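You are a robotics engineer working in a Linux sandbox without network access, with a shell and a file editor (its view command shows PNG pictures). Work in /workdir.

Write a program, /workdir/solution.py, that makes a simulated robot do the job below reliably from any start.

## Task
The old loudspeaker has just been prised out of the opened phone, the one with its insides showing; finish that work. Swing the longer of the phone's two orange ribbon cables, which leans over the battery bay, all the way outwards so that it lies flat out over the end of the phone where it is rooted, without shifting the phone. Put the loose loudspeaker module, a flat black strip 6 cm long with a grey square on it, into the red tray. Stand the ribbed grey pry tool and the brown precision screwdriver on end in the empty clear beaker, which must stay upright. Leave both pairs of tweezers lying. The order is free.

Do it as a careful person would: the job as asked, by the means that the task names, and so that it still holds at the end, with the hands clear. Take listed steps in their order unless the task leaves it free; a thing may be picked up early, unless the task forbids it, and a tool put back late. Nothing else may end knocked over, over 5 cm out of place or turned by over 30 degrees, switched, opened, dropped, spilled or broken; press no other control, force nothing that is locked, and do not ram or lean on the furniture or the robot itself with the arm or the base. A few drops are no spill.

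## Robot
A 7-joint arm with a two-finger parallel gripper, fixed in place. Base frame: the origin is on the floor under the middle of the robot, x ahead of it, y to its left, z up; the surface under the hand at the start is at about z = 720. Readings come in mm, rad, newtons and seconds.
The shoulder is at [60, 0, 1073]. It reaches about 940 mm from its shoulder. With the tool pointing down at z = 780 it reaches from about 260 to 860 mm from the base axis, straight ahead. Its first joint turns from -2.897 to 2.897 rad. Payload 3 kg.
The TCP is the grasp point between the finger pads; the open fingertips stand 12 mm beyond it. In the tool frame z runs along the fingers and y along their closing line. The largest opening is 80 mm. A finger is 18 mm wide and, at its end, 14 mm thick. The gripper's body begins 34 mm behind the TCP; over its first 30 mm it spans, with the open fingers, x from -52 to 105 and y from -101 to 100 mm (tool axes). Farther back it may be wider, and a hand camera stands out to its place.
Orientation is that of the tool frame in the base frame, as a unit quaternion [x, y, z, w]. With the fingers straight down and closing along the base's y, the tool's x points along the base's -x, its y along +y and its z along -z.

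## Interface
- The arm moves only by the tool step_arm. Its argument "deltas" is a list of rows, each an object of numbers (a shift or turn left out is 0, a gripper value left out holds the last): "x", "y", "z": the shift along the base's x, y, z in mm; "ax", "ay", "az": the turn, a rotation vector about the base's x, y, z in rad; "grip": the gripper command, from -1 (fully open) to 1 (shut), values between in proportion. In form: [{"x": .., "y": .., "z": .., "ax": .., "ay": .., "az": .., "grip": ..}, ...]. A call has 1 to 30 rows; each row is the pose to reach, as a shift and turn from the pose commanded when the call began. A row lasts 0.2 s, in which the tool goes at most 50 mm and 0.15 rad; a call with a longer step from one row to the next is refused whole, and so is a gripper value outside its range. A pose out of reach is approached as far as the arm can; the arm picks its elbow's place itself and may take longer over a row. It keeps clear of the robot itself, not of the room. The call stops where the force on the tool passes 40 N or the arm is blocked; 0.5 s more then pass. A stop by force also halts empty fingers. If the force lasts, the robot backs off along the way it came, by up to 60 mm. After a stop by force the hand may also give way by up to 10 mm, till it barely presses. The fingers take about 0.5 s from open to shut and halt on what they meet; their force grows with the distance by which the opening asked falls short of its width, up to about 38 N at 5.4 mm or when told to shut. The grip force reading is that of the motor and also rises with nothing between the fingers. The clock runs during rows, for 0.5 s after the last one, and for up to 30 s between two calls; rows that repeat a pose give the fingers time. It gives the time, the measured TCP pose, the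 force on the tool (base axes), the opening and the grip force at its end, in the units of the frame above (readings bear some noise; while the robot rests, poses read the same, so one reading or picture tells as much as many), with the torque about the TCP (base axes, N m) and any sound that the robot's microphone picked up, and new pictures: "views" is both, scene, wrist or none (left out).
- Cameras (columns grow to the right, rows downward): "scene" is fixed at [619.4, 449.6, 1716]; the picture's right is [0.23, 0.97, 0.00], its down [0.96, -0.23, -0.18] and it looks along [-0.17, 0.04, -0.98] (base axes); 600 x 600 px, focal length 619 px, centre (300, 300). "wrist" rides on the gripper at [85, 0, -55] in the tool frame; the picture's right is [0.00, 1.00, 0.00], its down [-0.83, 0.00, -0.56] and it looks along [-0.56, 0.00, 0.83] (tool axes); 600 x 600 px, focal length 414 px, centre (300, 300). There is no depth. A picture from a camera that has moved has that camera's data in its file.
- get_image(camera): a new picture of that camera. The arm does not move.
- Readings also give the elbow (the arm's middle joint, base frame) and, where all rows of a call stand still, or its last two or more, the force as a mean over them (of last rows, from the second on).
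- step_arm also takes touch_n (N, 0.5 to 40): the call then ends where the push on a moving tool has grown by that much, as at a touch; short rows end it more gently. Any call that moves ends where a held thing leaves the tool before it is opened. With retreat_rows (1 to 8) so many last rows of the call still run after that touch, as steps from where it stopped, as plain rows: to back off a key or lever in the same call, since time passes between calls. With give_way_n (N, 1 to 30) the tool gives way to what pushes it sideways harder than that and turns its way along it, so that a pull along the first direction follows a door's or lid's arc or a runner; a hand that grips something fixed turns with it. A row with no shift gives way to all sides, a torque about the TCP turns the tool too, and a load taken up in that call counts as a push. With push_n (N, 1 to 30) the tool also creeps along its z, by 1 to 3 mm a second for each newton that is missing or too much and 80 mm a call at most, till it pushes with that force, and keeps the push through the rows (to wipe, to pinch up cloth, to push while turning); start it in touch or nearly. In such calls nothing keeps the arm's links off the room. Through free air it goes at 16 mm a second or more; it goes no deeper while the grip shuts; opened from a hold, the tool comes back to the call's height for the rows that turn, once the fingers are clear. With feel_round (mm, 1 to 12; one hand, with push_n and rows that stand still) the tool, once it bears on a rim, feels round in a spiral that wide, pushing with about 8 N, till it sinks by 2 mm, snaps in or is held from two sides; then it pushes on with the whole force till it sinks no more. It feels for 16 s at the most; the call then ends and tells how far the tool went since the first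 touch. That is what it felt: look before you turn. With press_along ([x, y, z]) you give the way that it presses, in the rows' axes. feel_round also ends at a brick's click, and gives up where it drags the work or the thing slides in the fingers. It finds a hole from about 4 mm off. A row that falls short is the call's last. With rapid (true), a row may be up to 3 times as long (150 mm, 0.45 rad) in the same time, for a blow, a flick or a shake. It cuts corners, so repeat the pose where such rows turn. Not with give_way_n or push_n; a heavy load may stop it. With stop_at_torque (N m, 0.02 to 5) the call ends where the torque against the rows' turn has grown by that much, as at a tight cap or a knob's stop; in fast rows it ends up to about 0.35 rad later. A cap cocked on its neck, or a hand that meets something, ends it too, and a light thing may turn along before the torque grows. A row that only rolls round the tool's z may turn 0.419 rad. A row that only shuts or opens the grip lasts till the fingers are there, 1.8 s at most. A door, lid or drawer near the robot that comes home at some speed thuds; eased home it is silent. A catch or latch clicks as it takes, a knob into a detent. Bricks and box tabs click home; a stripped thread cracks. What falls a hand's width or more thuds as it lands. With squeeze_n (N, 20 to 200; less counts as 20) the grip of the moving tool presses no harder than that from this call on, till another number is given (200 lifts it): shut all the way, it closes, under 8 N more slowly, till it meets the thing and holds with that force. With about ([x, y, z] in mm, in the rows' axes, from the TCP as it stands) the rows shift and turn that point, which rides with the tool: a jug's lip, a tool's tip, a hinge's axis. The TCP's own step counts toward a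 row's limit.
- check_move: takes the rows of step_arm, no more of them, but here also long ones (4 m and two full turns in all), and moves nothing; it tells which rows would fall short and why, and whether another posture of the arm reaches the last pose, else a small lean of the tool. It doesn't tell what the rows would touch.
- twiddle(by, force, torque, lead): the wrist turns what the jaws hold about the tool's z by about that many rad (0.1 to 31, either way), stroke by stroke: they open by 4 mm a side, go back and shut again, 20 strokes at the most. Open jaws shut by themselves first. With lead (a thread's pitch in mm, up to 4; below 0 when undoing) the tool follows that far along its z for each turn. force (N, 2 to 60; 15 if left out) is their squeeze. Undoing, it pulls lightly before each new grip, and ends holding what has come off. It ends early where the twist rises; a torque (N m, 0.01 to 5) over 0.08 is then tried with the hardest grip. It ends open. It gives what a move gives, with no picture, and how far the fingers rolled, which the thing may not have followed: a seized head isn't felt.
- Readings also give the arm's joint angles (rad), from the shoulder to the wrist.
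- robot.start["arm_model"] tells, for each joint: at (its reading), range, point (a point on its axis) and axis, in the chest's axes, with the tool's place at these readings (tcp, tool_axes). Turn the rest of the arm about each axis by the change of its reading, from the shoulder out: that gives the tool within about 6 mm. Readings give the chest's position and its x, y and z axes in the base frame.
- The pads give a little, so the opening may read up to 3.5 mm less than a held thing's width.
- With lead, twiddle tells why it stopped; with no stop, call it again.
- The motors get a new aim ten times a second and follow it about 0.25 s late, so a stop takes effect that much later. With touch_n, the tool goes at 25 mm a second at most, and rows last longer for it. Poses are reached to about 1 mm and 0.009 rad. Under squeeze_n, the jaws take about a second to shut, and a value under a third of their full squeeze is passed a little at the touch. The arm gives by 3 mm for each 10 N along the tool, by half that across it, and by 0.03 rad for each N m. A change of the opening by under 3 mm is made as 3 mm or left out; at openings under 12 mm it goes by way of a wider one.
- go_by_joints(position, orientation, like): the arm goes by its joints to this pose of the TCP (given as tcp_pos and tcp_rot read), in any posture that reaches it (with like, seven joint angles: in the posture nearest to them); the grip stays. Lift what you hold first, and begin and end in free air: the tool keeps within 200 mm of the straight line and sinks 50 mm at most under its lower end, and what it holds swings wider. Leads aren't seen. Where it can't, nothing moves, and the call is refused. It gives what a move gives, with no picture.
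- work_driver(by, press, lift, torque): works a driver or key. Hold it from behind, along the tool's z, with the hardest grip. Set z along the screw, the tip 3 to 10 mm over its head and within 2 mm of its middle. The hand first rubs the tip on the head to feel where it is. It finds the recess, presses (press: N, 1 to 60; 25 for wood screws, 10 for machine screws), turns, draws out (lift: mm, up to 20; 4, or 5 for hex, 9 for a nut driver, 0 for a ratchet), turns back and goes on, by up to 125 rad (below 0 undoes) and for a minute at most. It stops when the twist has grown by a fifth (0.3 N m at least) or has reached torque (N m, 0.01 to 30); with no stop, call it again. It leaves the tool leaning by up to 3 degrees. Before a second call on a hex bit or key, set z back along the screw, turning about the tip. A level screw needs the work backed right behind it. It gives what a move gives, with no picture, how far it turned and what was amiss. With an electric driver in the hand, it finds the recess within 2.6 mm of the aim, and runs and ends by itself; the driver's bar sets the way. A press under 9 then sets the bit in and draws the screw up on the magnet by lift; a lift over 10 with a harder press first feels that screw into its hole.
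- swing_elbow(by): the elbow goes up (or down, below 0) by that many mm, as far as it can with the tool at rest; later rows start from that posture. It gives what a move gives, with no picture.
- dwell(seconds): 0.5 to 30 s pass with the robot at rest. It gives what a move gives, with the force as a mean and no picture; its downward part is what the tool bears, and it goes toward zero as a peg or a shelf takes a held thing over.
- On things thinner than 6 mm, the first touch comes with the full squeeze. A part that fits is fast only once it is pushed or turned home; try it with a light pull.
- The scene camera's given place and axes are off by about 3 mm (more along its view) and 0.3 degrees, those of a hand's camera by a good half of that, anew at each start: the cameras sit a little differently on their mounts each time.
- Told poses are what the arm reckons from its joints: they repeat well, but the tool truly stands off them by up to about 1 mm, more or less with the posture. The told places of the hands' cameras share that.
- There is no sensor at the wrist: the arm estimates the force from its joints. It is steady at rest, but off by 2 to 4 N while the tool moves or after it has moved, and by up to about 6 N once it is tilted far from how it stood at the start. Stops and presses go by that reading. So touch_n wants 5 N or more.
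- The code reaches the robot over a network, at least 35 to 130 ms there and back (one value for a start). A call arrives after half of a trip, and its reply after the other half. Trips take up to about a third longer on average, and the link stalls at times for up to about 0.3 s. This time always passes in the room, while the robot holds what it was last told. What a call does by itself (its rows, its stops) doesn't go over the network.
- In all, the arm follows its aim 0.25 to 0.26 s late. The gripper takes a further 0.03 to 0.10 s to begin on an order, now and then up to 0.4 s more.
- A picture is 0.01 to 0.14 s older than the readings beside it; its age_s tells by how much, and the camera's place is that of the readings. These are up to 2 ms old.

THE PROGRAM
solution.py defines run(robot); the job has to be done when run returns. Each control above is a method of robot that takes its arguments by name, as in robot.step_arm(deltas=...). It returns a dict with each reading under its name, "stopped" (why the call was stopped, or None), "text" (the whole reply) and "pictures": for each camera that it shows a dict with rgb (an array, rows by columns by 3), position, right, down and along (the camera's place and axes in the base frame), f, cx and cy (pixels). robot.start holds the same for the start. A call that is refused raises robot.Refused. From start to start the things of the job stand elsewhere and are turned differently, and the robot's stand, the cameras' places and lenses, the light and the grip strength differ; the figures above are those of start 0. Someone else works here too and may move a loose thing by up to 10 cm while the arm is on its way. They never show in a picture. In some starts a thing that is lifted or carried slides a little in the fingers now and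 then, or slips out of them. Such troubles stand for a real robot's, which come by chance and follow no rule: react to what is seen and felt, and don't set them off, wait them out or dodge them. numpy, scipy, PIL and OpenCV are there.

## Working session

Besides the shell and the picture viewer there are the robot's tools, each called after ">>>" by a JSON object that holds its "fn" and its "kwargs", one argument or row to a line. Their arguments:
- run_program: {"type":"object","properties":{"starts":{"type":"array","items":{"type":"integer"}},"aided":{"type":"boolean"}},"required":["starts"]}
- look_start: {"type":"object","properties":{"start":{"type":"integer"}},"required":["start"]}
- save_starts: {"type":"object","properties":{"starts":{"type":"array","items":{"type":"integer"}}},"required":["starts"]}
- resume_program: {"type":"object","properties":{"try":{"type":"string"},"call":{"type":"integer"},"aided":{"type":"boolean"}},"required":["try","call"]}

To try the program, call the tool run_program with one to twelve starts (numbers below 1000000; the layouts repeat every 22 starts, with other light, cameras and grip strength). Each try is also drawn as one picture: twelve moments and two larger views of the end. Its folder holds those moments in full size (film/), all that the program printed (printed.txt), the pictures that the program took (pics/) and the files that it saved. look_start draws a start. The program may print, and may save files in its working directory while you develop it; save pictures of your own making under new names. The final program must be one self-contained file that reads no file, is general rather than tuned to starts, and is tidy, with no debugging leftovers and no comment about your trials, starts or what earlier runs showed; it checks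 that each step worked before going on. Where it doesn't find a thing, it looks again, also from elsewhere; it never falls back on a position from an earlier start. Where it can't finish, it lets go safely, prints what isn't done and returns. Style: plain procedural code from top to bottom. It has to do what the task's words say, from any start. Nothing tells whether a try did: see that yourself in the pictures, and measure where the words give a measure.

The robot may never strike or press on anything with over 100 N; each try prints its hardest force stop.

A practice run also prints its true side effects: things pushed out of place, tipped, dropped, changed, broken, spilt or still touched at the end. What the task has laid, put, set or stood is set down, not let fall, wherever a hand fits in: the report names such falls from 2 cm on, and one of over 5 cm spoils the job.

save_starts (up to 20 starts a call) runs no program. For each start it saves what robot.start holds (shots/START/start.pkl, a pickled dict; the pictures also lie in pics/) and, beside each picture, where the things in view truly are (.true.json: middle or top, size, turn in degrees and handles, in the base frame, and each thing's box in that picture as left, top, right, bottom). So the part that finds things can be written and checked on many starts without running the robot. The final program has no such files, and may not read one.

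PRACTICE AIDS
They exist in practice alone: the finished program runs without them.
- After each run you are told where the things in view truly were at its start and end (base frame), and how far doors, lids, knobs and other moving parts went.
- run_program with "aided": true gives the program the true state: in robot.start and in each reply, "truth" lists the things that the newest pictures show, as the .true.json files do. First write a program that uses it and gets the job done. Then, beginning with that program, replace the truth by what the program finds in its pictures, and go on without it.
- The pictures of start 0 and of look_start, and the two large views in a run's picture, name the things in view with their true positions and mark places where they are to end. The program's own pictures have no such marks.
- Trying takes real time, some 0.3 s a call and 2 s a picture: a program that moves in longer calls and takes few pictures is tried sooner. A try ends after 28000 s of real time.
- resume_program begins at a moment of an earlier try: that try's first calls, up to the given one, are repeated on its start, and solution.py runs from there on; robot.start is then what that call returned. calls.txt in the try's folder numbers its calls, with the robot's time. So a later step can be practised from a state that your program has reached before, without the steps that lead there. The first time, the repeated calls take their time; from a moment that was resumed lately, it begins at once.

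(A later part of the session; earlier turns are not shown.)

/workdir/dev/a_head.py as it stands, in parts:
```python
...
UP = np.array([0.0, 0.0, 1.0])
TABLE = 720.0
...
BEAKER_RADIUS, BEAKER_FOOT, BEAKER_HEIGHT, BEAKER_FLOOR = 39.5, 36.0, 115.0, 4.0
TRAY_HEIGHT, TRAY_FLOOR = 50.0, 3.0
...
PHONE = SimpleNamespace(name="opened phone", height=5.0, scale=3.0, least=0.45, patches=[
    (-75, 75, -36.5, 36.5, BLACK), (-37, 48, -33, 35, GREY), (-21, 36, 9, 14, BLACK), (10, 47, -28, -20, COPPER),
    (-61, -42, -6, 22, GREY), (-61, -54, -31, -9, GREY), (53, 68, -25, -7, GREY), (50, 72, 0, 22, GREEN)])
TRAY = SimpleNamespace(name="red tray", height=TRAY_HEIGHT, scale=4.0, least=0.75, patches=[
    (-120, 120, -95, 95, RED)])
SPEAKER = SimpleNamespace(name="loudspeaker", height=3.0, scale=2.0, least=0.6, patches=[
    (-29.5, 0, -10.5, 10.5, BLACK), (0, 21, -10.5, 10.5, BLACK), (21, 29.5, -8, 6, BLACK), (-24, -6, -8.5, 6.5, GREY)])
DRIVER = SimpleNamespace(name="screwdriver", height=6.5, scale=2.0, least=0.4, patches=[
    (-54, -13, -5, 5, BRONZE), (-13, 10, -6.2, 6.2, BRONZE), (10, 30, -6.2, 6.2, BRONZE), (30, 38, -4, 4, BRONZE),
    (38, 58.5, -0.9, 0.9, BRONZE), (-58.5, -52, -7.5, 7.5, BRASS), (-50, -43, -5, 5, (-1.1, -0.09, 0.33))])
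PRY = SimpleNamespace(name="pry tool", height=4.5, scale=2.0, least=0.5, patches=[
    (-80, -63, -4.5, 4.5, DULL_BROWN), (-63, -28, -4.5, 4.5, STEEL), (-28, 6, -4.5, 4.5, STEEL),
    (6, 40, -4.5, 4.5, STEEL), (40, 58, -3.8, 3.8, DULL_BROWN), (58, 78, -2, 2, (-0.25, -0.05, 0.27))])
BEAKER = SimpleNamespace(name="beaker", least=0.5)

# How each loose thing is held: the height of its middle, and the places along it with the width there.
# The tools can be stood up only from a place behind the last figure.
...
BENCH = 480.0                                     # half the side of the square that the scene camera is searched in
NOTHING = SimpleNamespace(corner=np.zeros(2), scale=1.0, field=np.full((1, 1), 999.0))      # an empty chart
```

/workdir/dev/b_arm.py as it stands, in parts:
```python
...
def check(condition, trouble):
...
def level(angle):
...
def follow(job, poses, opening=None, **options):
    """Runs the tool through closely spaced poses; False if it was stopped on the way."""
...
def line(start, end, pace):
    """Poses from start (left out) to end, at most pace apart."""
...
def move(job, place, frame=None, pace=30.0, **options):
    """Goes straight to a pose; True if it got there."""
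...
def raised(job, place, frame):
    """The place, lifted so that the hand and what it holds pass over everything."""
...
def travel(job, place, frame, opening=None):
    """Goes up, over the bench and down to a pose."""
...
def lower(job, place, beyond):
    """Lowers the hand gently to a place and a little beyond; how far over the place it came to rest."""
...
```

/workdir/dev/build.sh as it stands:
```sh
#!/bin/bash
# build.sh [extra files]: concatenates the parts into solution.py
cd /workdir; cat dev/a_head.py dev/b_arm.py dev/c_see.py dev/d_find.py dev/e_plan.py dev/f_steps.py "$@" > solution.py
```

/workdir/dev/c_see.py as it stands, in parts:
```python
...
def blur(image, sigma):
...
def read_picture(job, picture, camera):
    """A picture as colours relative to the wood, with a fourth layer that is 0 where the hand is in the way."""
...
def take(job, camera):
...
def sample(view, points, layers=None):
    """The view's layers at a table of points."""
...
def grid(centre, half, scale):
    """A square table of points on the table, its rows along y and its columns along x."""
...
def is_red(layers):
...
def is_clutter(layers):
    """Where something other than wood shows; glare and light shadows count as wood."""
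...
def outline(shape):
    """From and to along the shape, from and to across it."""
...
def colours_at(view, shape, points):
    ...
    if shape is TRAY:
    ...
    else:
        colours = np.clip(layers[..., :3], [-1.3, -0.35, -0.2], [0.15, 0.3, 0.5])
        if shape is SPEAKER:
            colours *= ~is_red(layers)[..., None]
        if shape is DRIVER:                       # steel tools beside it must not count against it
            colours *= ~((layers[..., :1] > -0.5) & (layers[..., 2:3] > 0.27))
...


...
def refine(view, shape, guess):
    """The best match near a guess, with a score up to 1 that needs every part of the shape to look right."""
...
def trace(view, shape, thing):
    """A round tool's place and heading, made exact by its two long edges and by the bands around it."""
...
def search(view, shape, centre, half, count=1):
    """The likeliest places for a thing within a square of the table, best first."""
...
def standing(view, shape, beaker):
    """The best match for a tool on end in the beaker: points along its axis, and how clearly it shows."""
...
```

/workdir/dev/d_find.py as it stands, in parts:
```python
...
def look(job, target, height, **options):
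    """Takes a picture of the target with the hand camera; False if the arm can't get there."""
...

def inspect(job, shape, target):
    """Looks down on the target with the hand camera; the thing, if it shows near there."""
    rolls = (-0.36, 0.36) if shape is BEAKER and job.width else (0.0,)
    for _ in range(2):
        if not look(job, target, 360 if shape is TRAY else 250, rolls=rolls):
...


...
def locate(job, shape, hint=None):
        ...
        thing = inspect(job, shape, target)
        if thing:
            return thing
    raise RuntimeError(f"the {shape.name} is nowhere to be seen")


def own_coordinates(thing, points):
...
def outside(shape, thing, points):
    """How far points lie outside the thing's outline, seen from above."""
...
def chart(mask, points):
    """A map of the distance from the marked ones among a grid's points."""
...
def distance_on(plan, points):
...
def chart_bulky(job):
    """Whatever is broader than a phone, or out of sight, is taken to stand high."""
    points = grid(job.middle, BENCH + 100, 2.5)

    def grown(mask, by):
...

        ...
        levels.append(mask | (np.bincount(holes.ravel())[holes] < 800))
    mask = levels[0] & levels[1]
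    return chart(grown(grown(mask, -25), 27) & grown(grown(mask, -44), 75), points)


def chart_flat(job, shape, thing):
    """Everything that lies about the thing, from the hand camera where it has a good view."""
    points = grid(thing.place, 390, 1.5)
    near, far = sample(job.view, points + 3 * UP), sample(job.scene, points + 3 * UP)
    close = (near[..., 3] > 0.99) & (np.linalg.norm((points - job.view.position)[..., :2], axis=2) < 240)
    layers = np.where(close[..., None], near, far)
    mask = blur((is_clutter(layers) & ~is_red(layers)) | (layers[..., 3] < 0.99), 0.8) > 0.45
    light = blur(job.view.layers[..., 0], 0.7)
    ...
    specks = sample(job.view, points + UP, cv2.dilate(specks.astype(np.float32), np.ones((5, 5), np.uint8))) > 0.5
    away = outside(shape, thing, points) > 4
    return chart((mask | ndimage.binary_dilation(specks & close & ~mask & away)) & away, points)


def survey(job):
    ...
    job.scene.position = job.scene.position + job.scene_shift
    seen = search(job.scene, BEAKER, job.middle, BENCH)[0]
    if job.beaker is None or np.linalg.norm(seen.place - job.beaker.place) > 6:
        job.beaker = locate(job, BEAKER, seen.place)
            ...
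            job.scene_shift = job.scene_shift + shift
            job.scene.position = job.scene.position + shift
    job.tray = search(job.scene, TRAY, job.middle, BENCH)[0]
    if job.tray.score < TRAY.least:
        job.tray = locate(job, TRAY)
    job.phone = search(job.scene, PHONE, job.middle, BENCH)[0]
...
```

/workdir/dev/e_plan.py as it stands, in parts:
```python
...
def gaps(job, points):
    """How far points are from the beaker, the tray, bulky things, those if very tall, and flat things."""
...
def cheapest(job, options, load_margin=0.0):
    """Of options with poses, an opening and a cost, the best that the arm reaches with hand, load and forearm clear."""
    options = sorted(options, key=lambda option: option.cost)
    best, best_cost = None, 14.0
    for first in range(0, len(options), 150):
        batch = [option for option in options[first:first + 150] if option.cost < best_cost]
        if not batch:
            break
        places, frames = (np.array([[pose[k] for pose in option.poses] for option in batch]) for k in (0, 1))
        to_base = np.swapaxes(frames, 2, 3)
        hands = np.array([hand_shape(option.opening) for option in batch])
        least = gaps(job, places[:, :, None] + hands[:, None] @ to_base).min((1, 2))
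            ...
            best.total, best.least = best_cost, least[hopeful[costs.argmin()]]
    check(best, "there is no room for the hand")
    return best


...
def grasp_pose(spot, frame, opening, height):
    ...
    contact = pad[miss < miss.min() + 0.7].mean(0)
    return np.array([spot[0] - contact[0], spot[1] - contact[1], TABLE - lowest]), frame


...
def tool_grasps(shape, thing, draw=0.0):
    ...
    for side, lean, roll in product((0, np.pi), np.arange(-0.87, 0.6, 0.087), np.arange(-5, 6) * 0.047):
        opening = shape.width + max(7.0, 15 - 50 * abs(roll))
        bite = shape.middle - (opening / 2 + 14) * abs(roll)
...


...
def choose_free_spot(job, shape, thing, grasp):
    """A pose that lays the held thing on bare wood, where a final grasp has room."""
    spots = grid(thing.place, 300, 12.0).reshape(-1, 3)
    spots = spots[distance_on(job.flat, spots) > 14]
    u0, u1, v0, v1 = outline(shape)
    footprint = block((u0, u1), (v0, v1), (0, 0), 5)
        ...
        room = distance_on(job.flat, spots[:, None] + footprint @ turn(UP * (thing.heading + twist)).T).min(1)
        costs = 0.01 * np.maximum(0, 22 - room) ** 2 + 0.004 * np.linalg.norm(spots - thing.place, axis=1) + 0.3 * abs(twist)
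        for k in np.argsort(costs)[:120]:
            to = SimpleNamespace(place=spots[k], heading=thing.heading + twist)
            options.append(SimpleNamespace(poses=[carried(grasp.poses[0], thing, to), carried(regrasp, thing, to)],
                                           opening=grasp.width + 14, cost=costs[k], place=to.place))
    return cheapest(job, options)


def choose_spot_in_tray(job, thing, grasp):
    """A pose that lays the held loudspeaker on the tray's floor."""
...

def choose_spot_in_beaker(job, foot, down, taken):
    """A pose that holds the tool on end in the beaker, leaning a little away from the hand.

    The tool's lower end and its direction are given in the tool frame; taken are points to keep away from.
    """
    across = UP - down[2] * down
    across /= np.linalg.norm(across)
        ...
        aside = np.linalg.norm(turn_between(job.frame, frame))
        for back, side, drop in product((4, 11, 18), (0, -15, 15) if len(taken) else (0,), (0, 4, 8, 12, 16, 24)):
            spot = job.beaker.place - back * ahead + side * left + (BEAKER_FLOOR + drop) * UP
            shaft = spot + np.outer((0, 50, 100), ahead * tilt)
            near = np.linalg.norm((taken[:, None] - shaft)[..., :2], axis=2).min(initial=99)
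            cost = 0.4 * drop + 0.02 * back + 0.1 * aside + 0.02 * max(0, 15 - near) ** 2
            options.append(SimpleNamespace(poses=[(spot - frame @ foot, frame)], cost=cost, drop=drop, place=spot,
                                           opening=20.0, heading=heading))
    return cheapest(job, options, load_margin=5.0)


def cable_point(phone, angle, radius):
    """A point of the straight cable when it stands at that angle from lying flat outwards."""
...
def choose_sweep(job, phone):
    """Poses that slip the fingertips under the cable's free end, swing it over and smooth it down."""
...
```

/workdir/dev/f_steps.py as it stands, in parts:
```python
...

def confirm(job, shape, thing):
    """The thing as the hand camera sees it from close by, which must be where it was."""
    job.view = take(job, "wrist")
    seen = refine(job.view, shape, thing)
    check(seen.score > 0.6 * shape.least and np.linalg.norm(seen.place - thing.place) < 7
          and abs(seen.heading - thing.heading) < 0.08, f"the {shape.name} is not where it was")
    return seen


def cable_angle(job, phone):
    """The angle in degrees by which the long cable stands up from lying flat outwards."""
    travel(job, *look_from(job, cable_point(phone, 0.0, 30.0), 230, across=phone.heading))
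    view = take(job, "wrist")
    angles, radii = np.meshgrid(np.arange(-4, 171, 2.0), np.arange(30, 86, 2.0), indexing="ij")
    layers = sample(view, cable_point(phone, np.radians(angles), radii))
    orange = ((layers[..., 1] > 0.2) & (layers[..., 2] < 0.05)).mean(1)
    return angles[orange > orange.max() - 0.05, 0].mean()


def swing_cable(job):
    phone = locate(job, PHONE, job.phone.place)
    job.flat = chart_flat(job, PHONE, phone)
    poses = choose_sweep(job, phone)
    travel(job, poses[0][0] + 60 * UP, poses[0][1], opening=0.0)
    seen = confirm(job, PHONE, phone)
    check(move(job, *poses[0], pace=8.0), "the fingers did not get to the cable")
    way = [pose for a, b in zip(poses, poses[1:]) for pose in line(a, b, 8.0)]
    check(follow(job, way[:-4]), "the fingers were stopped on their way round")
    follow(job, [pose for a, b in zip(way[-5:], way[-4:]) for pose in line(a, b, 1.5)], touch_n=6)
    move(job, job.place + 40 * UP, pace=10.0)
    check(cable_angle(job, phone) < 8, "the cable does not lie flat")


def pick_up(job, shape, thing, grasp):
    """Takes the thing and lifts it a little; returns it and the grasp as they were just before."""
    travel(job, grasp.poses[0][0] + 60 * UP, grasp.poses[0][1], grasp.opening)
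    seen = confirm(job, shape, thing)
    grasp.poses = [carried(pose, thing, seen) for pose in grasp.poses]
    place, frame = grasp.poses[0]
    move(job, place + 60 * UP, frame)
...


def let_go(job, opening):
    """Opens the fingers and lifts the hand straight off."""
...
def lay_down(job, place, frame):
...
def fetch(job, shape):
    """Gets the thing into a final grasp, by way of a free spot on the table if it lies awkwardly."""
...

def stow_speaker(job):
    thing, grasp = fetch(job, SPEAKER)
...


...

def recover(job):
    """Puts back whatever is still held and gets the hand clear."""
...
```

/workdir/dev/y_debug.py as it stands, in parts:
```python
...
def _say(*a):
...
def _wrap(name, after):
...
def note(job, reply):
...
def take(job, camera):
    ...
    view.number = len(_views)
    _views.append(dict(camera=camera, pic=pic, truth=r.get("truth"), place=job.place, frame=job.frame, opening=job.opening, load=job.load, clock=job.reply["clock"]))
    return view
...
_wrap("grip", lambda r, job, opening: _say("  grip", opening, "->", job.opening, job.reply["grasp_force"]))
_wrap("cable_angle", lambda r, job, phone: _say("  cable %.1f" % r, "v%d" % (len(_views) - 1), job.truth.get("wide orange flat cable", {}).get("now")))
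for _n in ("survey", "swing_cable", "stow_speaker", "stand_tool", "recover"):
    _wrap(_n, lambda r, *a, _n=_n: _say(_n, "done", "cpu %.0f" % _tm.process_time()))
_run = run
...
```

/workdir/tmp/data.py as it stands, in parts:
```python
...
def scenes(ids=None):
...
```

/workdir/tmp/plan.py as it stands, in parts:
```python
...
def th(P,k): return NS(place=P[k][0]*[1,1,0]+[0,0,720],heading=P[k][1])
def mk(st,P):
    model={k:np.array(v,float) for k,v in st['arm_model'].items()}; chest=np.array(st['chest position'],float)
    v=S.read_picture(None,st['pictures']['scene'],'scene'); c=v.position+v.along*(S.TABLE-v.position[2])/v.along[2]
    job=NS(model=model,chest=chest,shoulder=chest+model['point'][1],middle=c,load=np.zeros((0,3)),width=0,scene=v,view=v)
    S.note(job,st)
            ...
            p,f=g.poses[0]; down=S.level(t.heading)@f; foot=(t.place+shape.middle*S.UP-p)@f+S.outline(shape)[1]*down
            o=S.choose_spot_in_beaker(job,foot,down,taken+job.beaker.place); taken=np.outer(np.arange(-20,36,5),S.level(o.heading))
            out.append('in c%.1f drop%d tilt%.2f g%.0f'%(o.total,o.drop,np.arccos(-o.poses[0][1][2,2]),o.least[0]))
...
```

View /workdir/tmp/a.png

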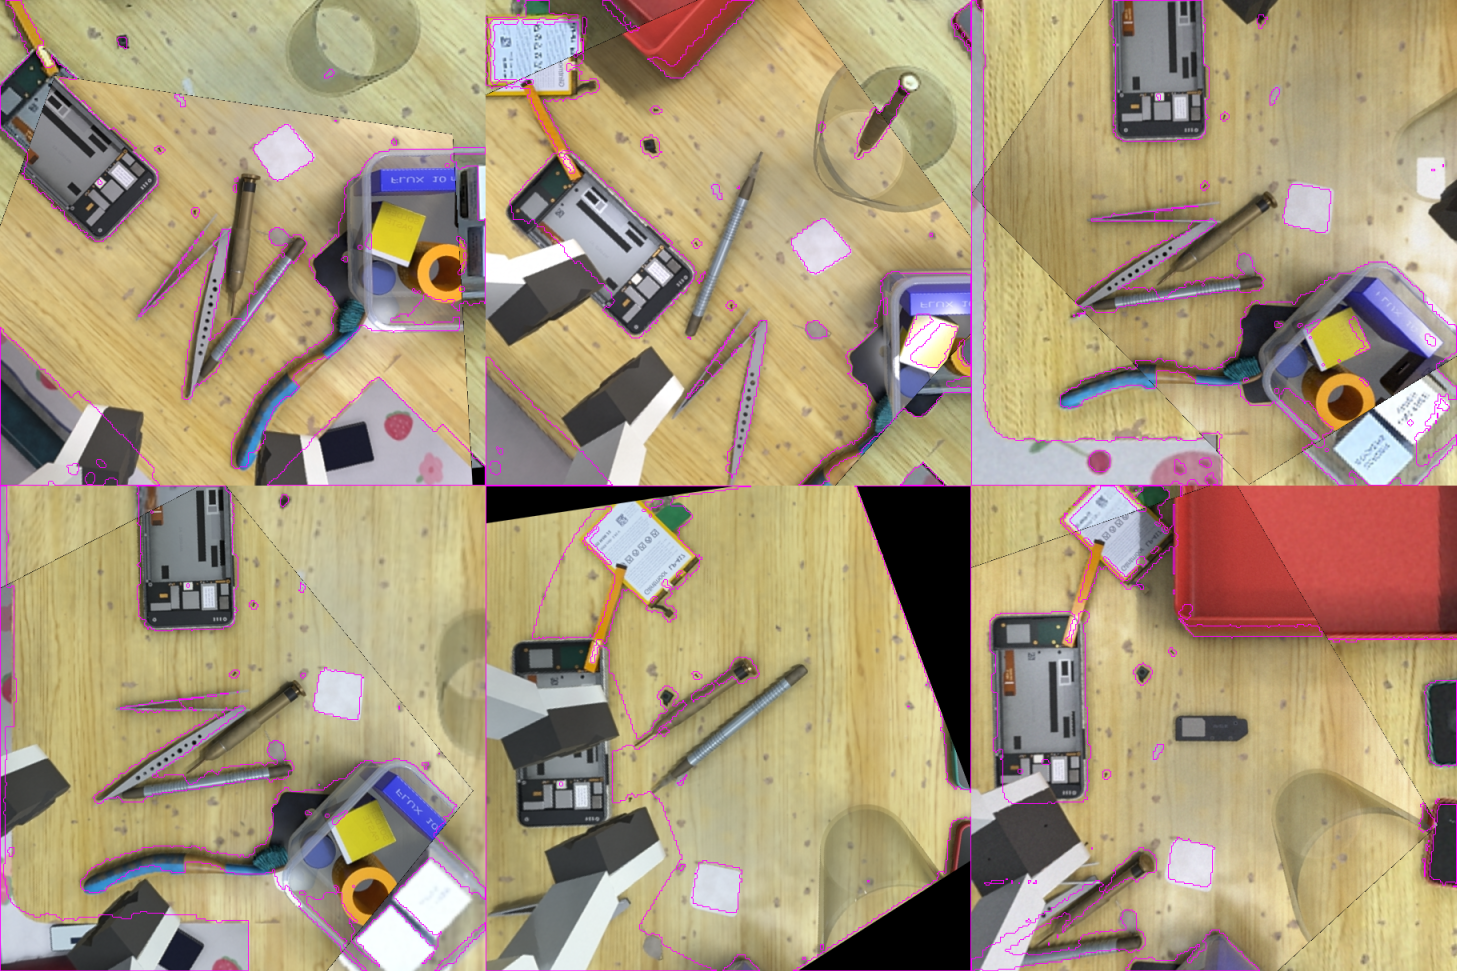

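```bash
cd /workdir && python3 - <<'EOF'
p='dev/d_find.py'; s=open(p).read()
s=s.replace("mask = blur((is_clutter(layers) & ~is_red(layers)) | (layers[..., 3] < 0.99), 0.8) > 0.45","mask = blur(is_clutter(layers) | (layers[..., 3] < 0.99), 0.8) > 0.45")
s=s.replace("away = outside(shape, thing, points) > 4\n","away = (outside(shape, thing, points) > 4) & (outside(TRAY, job.tray, points) > 0)\n")
s=s.replace('''        if thing:
            return thing
''','''        if thing:
            if shape is not TRAY and outside(TRAY, job.tray, thing.place) < 0:
                thing.place = thing.place + TRAY_FLOOR * UP
            return thing
''')
s=s.replace('''    seen = search(job.scene, BEAKER, job.middle, BENCH)[0]
    if job.beaker is None or''','''    job.tray = search(job.scene, TRAY, job.middle, BENCH)[0]
    seen = search(job.scene, BEAKER, job.middle, BENCH)[0]
    if job.beaker is None or''')
s=s.replace('''            job.scene.position = job.scene.position + shift
    job.tray = search(job.scene, TRAY, job.middle, BENCH)[0]
''','''            job.scene.position = job.scene.position + shift
            job.tray.place = job.tray.place + shift
''')
s=s.replace('''def inspect(job, shape, target):
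    """Looks down on the target with the hand camera; the thing, if it shows near there."""
''','''def inspect(job, shape, target):
    """Looks down on the target with the hand camera; the thing, if it shows near there."""
    target = np.array([target[0], target[1], TABLE])
''')
open(p,'w').write(s)

p='dev/c_see.py'; s=open(p).read()
s=s.replace('''        if shape is SPEAKER:
            colours *= ~is_red(layers)[..., None]
''','''        if shape is not PHONE:                    # the tray's floor counts as wood
            colours *= ~is_red(layers)[..., None]
''')
open(p,'w').write(s)

p='dev/e_plan.py'; s=open(p).read()
s=s.replace('''    """Of options with poses, an opening and a cost, the best that the arm reaches with hand, load and forearm clear."""
    options = sorted(options, key=lambda option: option.cost)
    best, best_cost = None, 14.0
''','''    """Of options with poses, an opening and a cost, the best that the arm reaches with hand, load and forearm clear.

    Places that were tried before cost more, so that a step that failed is done differently the next time.
    """
    repeats = (np.linalg.norm(np.array([option.poses[0][0] for option in options])[:, None] - job.tried, axis=2) < 7).sum(1)
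    for option, count in zip(options, repeats):
        option.cost += 2.0 * count
    options = sorted(options, key=lambda option: option.cost)
    best, best_cost = None, 15.0 + 2.0 * repeats.max()
''')
s=s.replace('''    check(best, "there is no room for the hand")
''','''    check(best, "there is no room for the hand")
    job.tried = np.vstack([job.tried, best.poses[0][0]])
''')
s=s.replace("return np.array([spot[0] - contact[0], spot[1] - contact[1], TABLE - lowest]), frame","return spot - [contact[0], contact[1], lowest], frame")
s=s.replace("opening = shape.width + max(7.0, 15 - 50 * abs(roll))","opening = shape.width + max(7.5, 13 - 50 * abs(roll))")
s=s.replace('''    spots = grid(thing.place, 300, 12.0).reshape(-1, 3)
    spots = spots[distance_on(job.flat, spots) > 14]
''','''    spots = grid(thing.place, 330, 15.0).reshape(-1, 3)
    spots = spots[(distance_on(job.flat, spots) > 12) & (gaps(job, spots)[:, 0] > 40) & (outside(TRAY, job.tray, spots) > 40)]
''')
s=s.replace('''        costs = 0.01 * np.maximum(0, 22 - room) ** 2 + 0.004 * np.linalg.norm(spots - thing.place, axis=1) + 0.3 * abs(twist)
        for k in np.argsort(costs)[:120]:
''','''        costs = 0.012 * np.maximum(0, 26 - room) ** 2 + 0.004 * np.linalg.norm(spots - thing.place, axis=1) + 0.3 * abs(twist)
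        for k in np.flatnonzero(room > 4):
''')
s=s.replace('''    return cheapest(job, options)


def choose_spot_in_tray''','''    check(options, "there is no free spot on the table")
    return cheapest(job, options)


def choose_spot_in_tray''')
s=s.replace("def choose_spot_in_beaker(job, foot, down, taken):","def choose_spot_in_beaker(job, foot, down):")
s=s.replace('''    The tool's lower end and its direction are given in the tool frame; taken are points to keep away from.
    """
''','''    The tool's lower end and its direction are given in the tool frame.
    """
    taken = job.beaker.place + np.vstack([np.zeros((0, 3)), *job.stood.values()])
''')
s=s.replace("(0, 4, 8, 12, 16, 24))","(0, 4, 8, 11, 14, 17, 24))")
s=s.replace('''            shaft = spot + np.outer((0, 50, 100), ahead * tilt)
            near = np.linalg.norm((taken[:, None] - shaft)[..., :2], axis=2).min(initial=99)
            cost = 0.4 * drop + 0.02 * back + 0.1 * aside + 0.02 * max(0, 15 - near) ** 2
''','''            shaft = spot + np.outer((0, 40, 80, 120), ahead * tilt)
            near = np.linalg.norm((taken[:, None] - shaft)[..., :2], axis=2).min(initial=99)
            cost = 0.4 * drop + 0.02 * back + 0.1 * aside + 0.03 * max(0, 17 - near) ** 2
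''')
s=s.replace("opening=20.0, heading=heading))","opening=20.0))")
open(p,'w').write(s)

p='dev/f_steps.py'; s=open(p).read()
i=s.index('def confirm'); j=s.index('def pick_up')
s=s[:i]+'''def confirm(job, shape, thing):
    """The thing as the hand camera sees it from close by, which must be where it was."""
    job.view = take(job, "wrist")
    seen = trace(job.view, shape, refine(job.view, shape, thing))
    check(seen.score > 0.6 * shape.least and np.linalg.norm(seen.place - thing.place) < 7
          and abs(seen.heading - thing.heading) < 0.08, f"the {shape.name} is not where it was")
    return seen


def swing_cable(job, shape):
    job.phone = locate(job, shape, job.phone.place)
    job.flat = chart_flat(job, shape, job.phone)
    poses = choose_sweep(job, job.phone)
    travel(job, poses[0][0] + 60 * UP, poses[0][1], opening=0.0)
    confirm(job, shape, job.phone)
    check(move(job, *poses[0], pace=8.0), "the fingers did not get to the cable")
    way = [pose for a, b in zip(poses, poses[1:]) for pose in line(a, b, 8.0)]
    check(follow(job, way[:-4]), "the fingers were stopped on their way round")
    follow(job, [pose for a, b in zip(way[-5:], way[-4:]) for pose in line(a, b, 1.5)], touch_n=6)
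    move(job, job.place + 40 * UP, pace=10.0)


def cable_angle(job, shape):
    """The angle in degrees by which the long cable stands up from lying flat outwards, seen from its side."""
    check(look(job, cable_point(job.phone, 0.0, 30.0), 230, across=job.phone.heading), "the cable is out of sight")
    phone = search(job.view, shape, job.phone.place, 130)[0]
    check(phone.score > shape.least, f"the {shape.name} does not show")
    job.phone = phone
    angles, radii = np.meshgrid(np.arange(-14, 171, 1.0), np.arange(30, 86, 2.0), indexing="ij")
    layers = sample(job.view, cable_point(phone, np.radians(angles), radii))
    orange = ((layers[..., 1] > 0.2) & (layers[..., 2] < 0.05)).mean(1)
    return angles[orange > orange.max() - 0.1, 0].mean()


def check_cable(job, shape):
    check(cable_angle(job, shape) < 7, "the cable does not lie flat")


'''+s[j:]
i=s.index('def stow_speaker'); j=s.index('def recover')
s=s[:i]+'''def stow_speaker(job, shape):
    thing, grasp = fetch(job, shape)
    job.tray = locate(job, TRAY, job.tray.place)
    job.flat = NOTHING
    lay_down(job, *choose_spot_in_tray(job, thing, grasp).poses[0])


def check_speaker(job, shape):
    job.tray = locate(job, TRAY, job.tray.place)
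    seen = search(job.view, shape, job.tray.place, 110)[0]
    check(seen.score > shape.least and outside(TRAY, job.tray, seen.place) < -10, f"the {shape.name} is not in the tray")


def stand_tool(job, shape):
    thing, grasp = fetch(job, shape)
    place, frame = grasp.poses[0]
    down = level(thing.heading) @ frame
    foot = (thing.place + shape.middle * UP - place) @ frame + outline(shape)[1] * down
    job.flat = NOTHING
    for _ in range(3):
        job.beaker = locate(job, BEAKER, job.beaker.place)
        spot = choose_spot_in_beaker(job, foot, down)
        place, frame = spot.poses[0]
        travel(job, place + (BEAKER_HEIGHT + 15 - spot.drop) * UP, frame)
        if lower(job, place, 0.0 if spot.drop else 6.0) < 20 - spot.drop:
            let_go(job, spot.opening)
            return
    raise RuntimeError(f"the {shape.name} does not go down into the beaker")


def check_tool(job, shape):
    """Looks into the beaker, from above and if need be from two sides."""
    job.stood.pop(shape.name, None)
    job.beaker = locate(job, BEAKER, job.beaker.place)
    seen = standing(job.view, shape, job.beaker)
    for across in (0.0, np.pi / 2):
        if seen.score < STANDING and look(job, job.beaker.place + 50 * UP, 220, across=across):
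            seen = standing(job.view, shape, job.beaker)
    check(seen.score >= STANDING, f"the {shape.name} does not stand in the beaker")
    job.stood[shape.name] = seen.axis - job.beaker.place


'''+s[j:]
i=s.index('def recover')
s=s[:i]+'''def put_back(job):
    lay_down(job, *job.origin)


def free_hand(job):
    """Sets down what is still held right where the hand is, and opens the fingers."""
    if job.width:
        job.width = 0.0
        lower(job, np.array([*job.place[:2], TABLE + 12]), 0.0)
    let_go(job, min(max(job.opening + 6, 22.0), 80.0))


def succeeds(job, action, *arguments):
    """Runs an action, and tells its trouble if there is any."""
    try:
        action(job, *arguments)
    except (RuntimeError, job.robot.Refused) as trouble:
        print(f"{action.__name__}: {trouble}")
        return False
    return True


def accomplish(job, shape, step, verify):
    """Tries a step until its result is seen to hold."""
    for _ in range(4):
        if succeeds(job, survey) and not succeeds(job, step, shape):
            if job.opening < job.width - 4:
                job.width = 0.0
            if not (job.width and succeeds(job, put_back)):
                succeeds(job, free_hand)
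        if job.phone and succeeds(job, verify, shape):
            return True
    return False


def run(robot):
    model = {key: np.array(value, float) for key, value in robot.start["arm_model"].items()}
    chest = np.array(robot.start["chest position"], float)
    camera = robot.start["pictures"]["scene"]
    eye, sight = np.array(camera["position"], float), np.array(camera["along"], float)
    job = SimpleNamespace(robot=robot, model=model, chest=chest, shoulder=chest + model["point"][1],
                          middle=eye + sight * (TABLE - eye[2]) / sight[2], scene_shift=np.zeros(3),
                          camera_error=np.zeros(3), beaker=None, phone=None, load=np.zeros((0, 3)), width=0.0,
                          hints={}, stood={}, tried=np.zeros((0, 3)))
    note(job, robot.start)
    job.camera_error = camera_error(job, robot.start["pictures"]["wrist"])
    steps = (("lay the ribbon cable out flat", PHONE, swing_cable, check_cable),
             ("put the loudspeaker into the tray", SPEAKER, stow_speaker, check_speaker),
             ("stand the screwdriver in the beaker", DRIVER, stand_tool, check_tool),
             ("stand the pry tool in the beaker", PRY, stand_tool, check_tool))
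    for _, shape, step, verify in steps:
        accomplish(job, shape, step, verify)
    undone = [title for title, shape, step, verify in steps
              if not (job.phone and succeeds(job, verify, shape) or accomplish(job, shape, step, verify))]
    move(job, raised(job, job.place, job.frame))
    print("Not done: " + "; ".join(undone) if undone else "All done.")
'''
open(p,'w').write(s)
p='dev/a_head.py'; s=open(p).read()
s=s.replace('''BEAKER = SimpleNamespace(name="beaker", least=0.5)
''','''BEAKER = SimpleNamespace(name="beaker", least=0.5)
STANDING = 0.4                                    # the least match that counts for a tool in the beaker
''')
open(p,'w').write(s)

p='dev/y_debug.py'; s=open(p).read()
s=s.replace("load=job.load, clock=","load=job.load, camera_error=job.camera_error, clock=")
s=s.replace('''for _n in ("survey", "swing_cable", "stow_speaker", "stand_tool", "recover"):
    _wrap(_n, lambda r, *a, _n=_n: _say(_n, "done", "cpu %.0f" % _tm.process_time()))''','''_wrap("standing", lambda r, view, shape, beaker: _say("  standing", shape.name, "v%d %.2f" % (view.number, r.score), (r.axis[-1] - beaker.place)[:2], (r.axis[0] - beaker.place)[:2]))
for _n in ("survey", "swing_cable", "stow_speaker", "stand_tool", "put_back", "free_hand", "check_cable", "check_speaker", "check_tool"):
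    _wrap(_n, lambda r, *a, _n=_n: _say(_n, "done", "cpu %.0f" % _tm.process_time()))
    globals()[_n].__name__ = _n''')
s=s.replace('lambda r, job, phone: _say("  cable','lambda r, job, shape: _say("  cable')
open(p,'w').write(s)
p='tmp/plan.py'; s=open(p).read()
s=s.replace("v=S.read_picture(None,","v=S.read_picture(None,").replace("width=0,scene=v","width=0,tried=np.zeros((0,3)),stood={},scene=v")
s=s.replace("o=S.choose_spot_in_beaker(job,foot,down,taken+job.beaker.place); taken=np.outer(np.arange(-20,36,5),S.level(o.heading))","o=S.choose_spot_in_beaker(job,foot,down); a=-(o.poses[0][1]@down); a[2]=0; job.stood[k]=np.outer(np.arange(-12,33,4),a/np.linalg.norm(a))")
open(p,'w').write(s)
EOF
dev/build.sh && (python3 tmp/plan.py "range(0,22,2)" > tmp/o1 2>&1 & python3 tmp/plan.py "range(1,22,2)" > tmp/o2 2>&1; wait; sort -n tmp/o1 tmp/o2 | sed -E 's/ g\[[^]]*\]//g; s/ (o|u|roll|cam|tw|tilt)[-+0-9.]+//g' | cut -c1-330)
```

```text
0 cable c0.5 [0.7, 0.0, 0.0, -1.0] | spe c1.3 fw0.00 F | tray c0.1 g9 | dri c5.7 fw-0.17 relay |   spot c1.6 d[34. 96.] |   c0.2 fw0.70 F | in c6.4 drop8 g6 | pry c3.8 fw-0.00 relay |   spot c3.6 d[45. 98.] |   c2.1 fw0.78 F | in c1.0 drop0 g8 12s
1 cable c0.6 [0.7, 0.0, 0.0, -1.0] | spe c1.7 fw0.17 F | tray c0.4 g7 | dri c5.6 fw0.17 relay |   spot c1.9 d[ 13. 402.] |   c0.1 fw0.78 F | in c6.3 drop11 g7 | pry c4.5 fw-0.26 relay |   spot c7.6 d[-66. 419.] |   c2.0 fw0.70 F | in c1.0 drop0 g8 14s
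2 cable c0.1 [0.7, 0.0, 0.0, 0.0] | spe c0.0 fw-0.00 F | tray c0.0 g9 | dri c5.5 fw-0.00 relay |   spot c0.6 d[-106.  119.] |   c0.1 fw0.78 F | in c6.3 drop11 g7 | pry c5.1 fw0.00 relay |   spot c1.0 d[-115.  149.] |   c0.1 fw0.78 F | in c1.0 drop0 g8 11s
3 cable c2.0 [0.6, -0.2, 0.0, 0.0] | spe c0.8 fw-0.00 F | tray c0.2 g9 | dri c7.2 fw-0.00 relay |   spot c1.2 d[48. 98.] |   c0.1 fw0.78 F | in c6.3 drop11 g7 | pry c4.3 fw-0.00 relay |   spot c3.7 d[45. 98.] |   c0.5 fw0.78 F | in c4.0 drop8 g8 15s
4 cable c0.3 [0.7, 0.0, 0.0, -0.5] | spe c0.3 fw0.17 F | tray c0.3 g9 | dri c5.4 fw-0.00 relay |   spot c1.1 d[48. 98.] |   c0.1 fw0.78 F | in c6.3 drop11 g7 | pry c3.7 fw-0.09 relay |   spot c2.2 d[-125.  117.] |   c0.1 fw0.78 F | in c1.0 drop0 g8 11s
5 cable c2.1 [0.7, -0.4, 0.0, -1.0] | spe c12.3 fw0.70 relay |   spot c1.6 d[ -7. 323.] |   c0.0 fw-0.00 F | tray c0.1 g11 | dri c5.4 fw0.00 relay |   spot c3.1 d[ 20. 382.] |   c0.2 fw0.70 F | in c6.4 drop8 g6 | pry c4.4 fw-0.09 relay | pry FAIL 26s
6 cable c1.3 [0.7, -0.2, 0.0, -1.0] | spe c1.0 fw-0.00 F | tray c0.1 g11 | dri c5.4 fw-0.00 relay |   spot c3.5 d[49. 98.] |   c0.6 fw0.78 F | in c6.2 drop11 g7 | pry c3.9 fw-0.00 relay |   spot c8.1 d[-76.  94.] |   c0.7 fw0.70 F | in c4.0 drop8 g8 12s
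7 cable c0.1 [0.7, 0.0, 0.0, 0.0] | spe c0.2 fw0.09 F | tray c0.1 g10 | dri c5.4 fw-0.00 relay |   spot c0.9 d[-93. 136.] |   c0.1 fw0.78 F | in c6.3 drop11 g7 | pry c5.1 fw0.09 relay |   spot c1.4 d[-156.  218.] |   c0.1 fw0.78 F | in c1.0 drop0 g8 12s
8 cable c0.1 [0.7, 0.0, 0.0, 0.0] | spe c0.0 fw-0.00 F | tray c0.1 g11 | dri c5.4 fw-0.00 relay |   spot c0.7 d[-125.  146.] |   c0.1 fw0.78 F | in c6.3 drop11 g7 | pry c4.6 fw0.09 relay |   spot c1.0 d[-112.  134.] |   c0.2 fw0.70 F | in c1.0 drop0 g8 10s
9 cable c0.0 [0.7, 0.0, 0.0, 0.0] | spe c1.3 fw0.17 F | tray c0.4 g7 | dri c5.3 fw-0.00 relay |   spot c1.2 d[50. 96.] |   c0.1 fw0.78 F | in c6.3 drop11 g7 | pry c4.2 fw-0.09 relay |   spot c1.8 d[-207.  225.] |   c0.1 fw0.78 F | in c1.0 drop0 g8 14s
10 cable c0.1 [0.7, 0.0, 0.0, 0.0] | spe c0.0 fw-0.00 F | tray c0.0 g9 | dri c5.4 fw-0.00 relay |   spot c0.8 d[-172.  154.] |   c0.1 fw0.78 F | in c6.3 drop11 g7 | pry c4.3 fw-0.09 relay |   spot c1.2 d[-230.  207.] |   c0.1 fw0.78 F | in c1.0 drop0 g8 8s
11 cable c0.6 [0.7, 0.0, 0.0, -1.0] | spe c2.4 fw0.34 F | tray c1.7 g9 | dri c5.3 fw-0.00 relay |   spot c1.2 d[48. 98.] |   c0.1 fw0.78 F | in c6.3 drop11 g7 | pry c3.5 fw-0.09 relay |   spot c2.3 d[30. 96.] |   c0.2 fw0.70 F | in c1.0 drop0 g8 11s
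12 cable c0.1 [0.7, 0.0, 0.0, 0.0] | spe c0.2 fw-0.00 F | tray c0.1 g8 | dri c5.4 fw-0.00 relay |   spot c1.7 d[-187.  152.] |   c0.4 fw0.78 F | in c6.3 drop11 g7 | pry c3.5 fw-0.09 relay |   spot c4.6 d[  8. 335.] |   c0.1 fw0.78 F | in c1.0 drop0 g8 12s
13 cable c0.1 [0.7, 0.0, 0.0, 0.0] | spe c0.9 fw0.35 F | tray c0.3 g9 | dri c7.2 fw-0.00 relay |   spot c2.6 d[ 63. 100.] |   c0.1 fw0.78 F | in c6.3 drop11 g7 | pry c3.8 fw-0.26 relay |   spot c3.3 d[  8. 335.] |   c0.1 fw0.78 F | in c1.0 drop0 g8 16s
14 cable c0.0 [0.7, 0.0, 0.0, 0.0] | spe c0.7 fw-0.00 F | tray c0.1 g9 | dri c7.2 fw-0.00 relay |   spot c5.8 d[34. 96.] |   c1.0 fw0.78 F | in c6.2 drop14 g8 | pry c3.7 fw-0.35 relay |   spot c6.1 d[45. 98.] |   c3.1 fw-0.00 relay | pry FAIL 19s
15 cable c0.5 [0.7, 0.0, 0.0, -1.0] | spe c1.0 fw-0.00 F | tray c0.0 g11 | dri c5.5 fw0.17 relay |   spot c1.0 d[-240.   29.] |   c0.1 fw0.78 F | in c6.3 drop11 g7 | pry c4.7 fw-0.26 relay |   spot c0.9 d[-167.  102.] |   c0.1 fw0.78 F | in c1.0 drop0 g8 11s
16 cable c0.1 [0.7, 0.0, 0.0, 0.0] | spe c0.3 fw0.17 F | tray c0.3 g9 | dri c5.4 fw-0.00 relay |   spot c1.0 d[-183.  213.] |   c0.1 fw0.78 F | in c6.3 drop11 g7 | pry c3.9 fw-0.09 relay |   spot c1.5 d[-171.  216.] |   c0.1 fw0.78 F | in c1.0 drop0 g8 9s
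17 cable c0.1 [0.7, 0.0, 0.0, 0.0] | spe c0.0 fw-0.00 F | tray c1.9 g7 | dri c7.2 fw-0.00 relay |   spot c1.1 d[-235.  159.] |   c0.1 fw0.78 F | in c6.3 drop11 g7 | pry c3.5 fw-0.00 relay |   spot c1.7 d[-228.  192.] |   c0.1 fw0.78 F | in c1.0 drop0 g8 13s
18 cable c2.0 [0.6, -0.2, 0.0, 0.0] | spe c0.7 fw-0.00 F | tray c0.2 g9 | dri c5.4 fw-0.00 relay |   spot c2.5 d[-91. 121.] |   c0.2 fw0.70 F | in c6.5 drop8 g6 | pry c4.4 fw-0.09 relay |   spot c8.7 d[-198.  196.] |   c0.5 fw0.70 F | in c1.0 drop0 g8 19s
19 cable c0.1 [0.7, 0.0, 0.0, 0.0] | spe c0.3 fw0.17 F | tray c0.3 g9 | dri c5.4 fw-0.00 relay |   spot c2.5 d[-171.  245.] |   c0.1 fw0.78 F | in c6.3 drop11 g7 | pry c3.5 fw-0.09 relay |   spot c2.8 d[-185.  305.] |   c0.2 fw0.70 F | in c1.0 drop0 g8 14s
20 cable c0.0 [0.7, 0.0, 0.0, 0.0] | spe c0.0 fw-0.00 F | tray c1.7 g9 | dri c7.2 fw-0.00 relay |   spot c0.8 d[-213.   65.] |   c0.1 fw0.78 F | in c6.3 drop11 g7 | pry c4.1 fw-0.26 relay |   spot c0.9 d[-158.  115.] |   c0.1 fw0.78 F | in c1.0 drop0 g8 10s
21 cable c2.8 [0.6, -0.4, 0.0, 0.0] | spe c0.7 fw0.35 F | tray c0.3 g9 | dri c7.2 fw-0.00 relay |   spot c2.5 d[-185.  228.] |   c0.1 fw0.78 F | in c6.3 drop11 g7 | pry c4.7 fw-0.26 relay |   spot c4.7 d[  8. 335.] |   c0.2 fw0.70 F | in c1.0 drop0 g8 16s
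```

```bash
cd /workdir && cat > tmp/fs.py <<'EOF'
import sys; sys.path.insert(0,'tmp'); sys.path.insert(0,'.')
from plan import *
ims=[]
for s,st,P in scenes(eval(sys.argv[1])):
    job=mk(st,P); t=th(P,'pry'); job.flat=S.chart_flat(job,S.PRY,t)
    pts=S.grid(job.middle,520,1.75); im=S.sample(job.scene,pts,st['pictures']['scene']['rgb'])[...,::-1].copy()
    for ch,col in((job.flat,(255,0,255)),(job.bulky,(255,0,0))):
        m=(S.distance_on(ch,pts)<0).astype(np.uint8); cv2.drawContours(im,cv2.findContours(m,cv2.RETR_LIST,cv2.CHAIN_APPROX_NONE)[0],-1,col,1)
    px=lambda p:tuple(np.int32((p[:2]-pts[0,0,:2])/1.75))
    cv2.circle(im,px(job.beaker.place),23,(0,255,0),2); cv2.circle(im,px(job.shoulder),int(795/1.75),(0,255,255),1); cv2.circle(im,px(job.shoulder),int(300/1.75),(0,255,255),1)
    ims.append(im)
cv2.imwrite('tmp/a.png',np.hstack(ims))
EOF
python3 tmp/fs.py "[5,14,18]"
```

```text
(no output)
```

View /workdir/tmp/a.png

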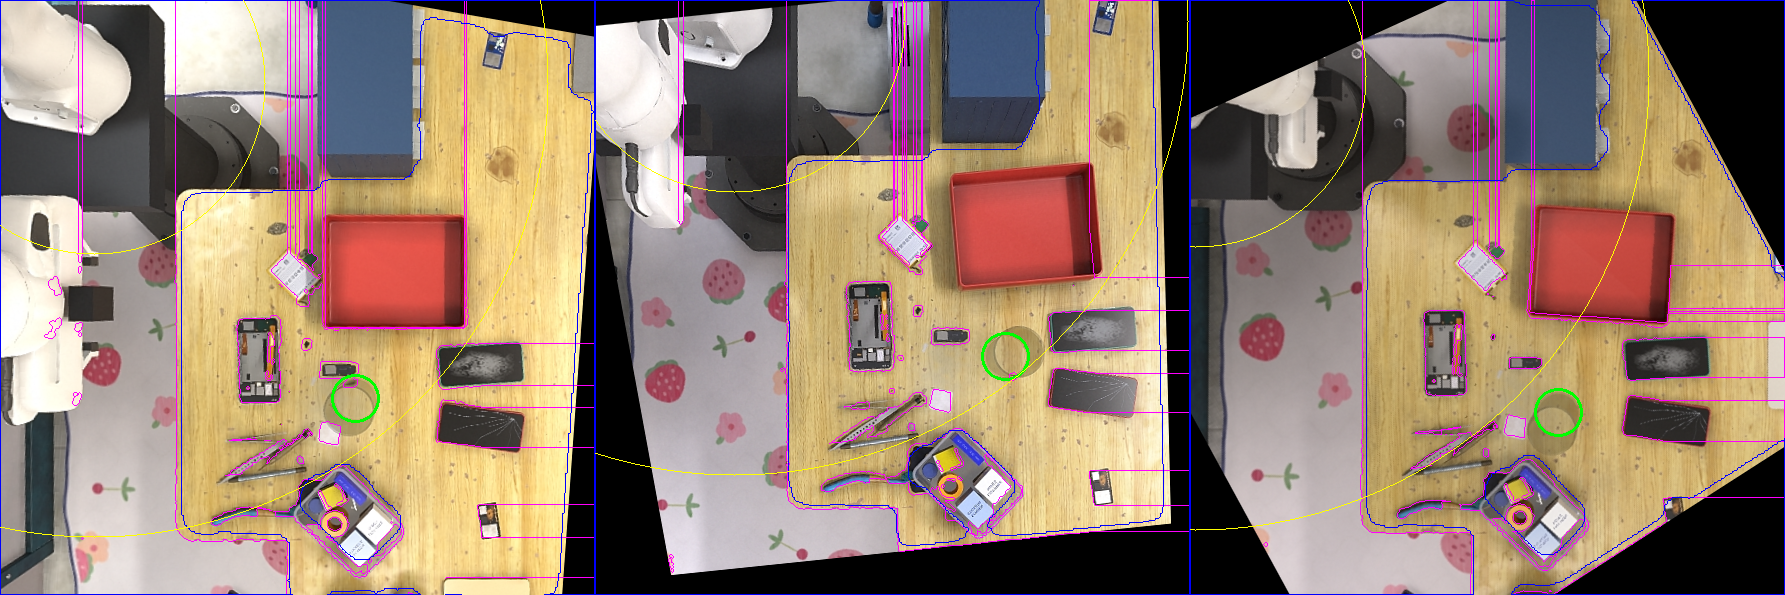

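```bash
cd /workdir && python3 - <<'EOF'
p='dev/d_find.py'; s=open(p).read()
s=s.replace('''    """Whatever is broader than a phone, or out of sight, is taken to stand high."""''','''    """Whatever is broader than a phone, or out of sight, is taken to stand high, except past a bare edge of the bench."""''')
s=s.replace('''    mask = levels[0] & levels[1]
    return chart(grown(grown(mask, -25), 27) & grown(grown(mask, -44), 75), points)
''','''    mask = levels[0] & levels[1]
    pieces = ndimage.label(~mask)[0]
    bench = pieces == 1 + np.bincount(pieces.ravel())[1:].argmax()
    hull = cv2.fillConvexPoly(np.zeros(mask.shape, np.uint8), cv2.convexHull(np.argwhere(bench)[:, ::-1].astype(np.int32)), 1)
    past_edge = chart(bench, points).field < np.clip(chart(hull > 0, points).field, 0, 200) + 15
    mask &= ~(past_edge & (layers[..., 3] > 0.9) & ~grown(hull > 0, -15))
    return chart(grown(grown(mask, -25), 27) & grown(grown(mask, -44), 75), points)
''')
open(p,'w').write(s)
EOF
dev/build.sh; cat > tmp/maps2.py <<'EOF'
import sys; sys.path.insert(0,'tmp'); sys.path.insert(0,'.')
from plan import *
ims=[]
for s,st,P in scenes(eval(sys.argv[1])):
    job=mk(st,P)
    pts=S.grid(job.middle,560,3.75); im=S.sample(job.scene,pts+30*S.UP,st['pictures']['scene']['rgb'])[...,::-1].copy()
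    m=S.distance_on(job.bulky,pts)<0; im[m]=im[m]*0.6+np.array([100,0,100])
    cv2.putText(im,str(s),(5,20),0,.7,(0,255,0),2); ims.append(im)
while len(ims)%6: ims.append(ims[0]*0)
cv2.imwrite('tmp/a.png',np.vstack([np.hstack(ims[i:i+6]) for i in range(0,len(ims),6)]))
EOF
python3 tmp/maps2.py "range(24)"
```

```text
(no output)
```

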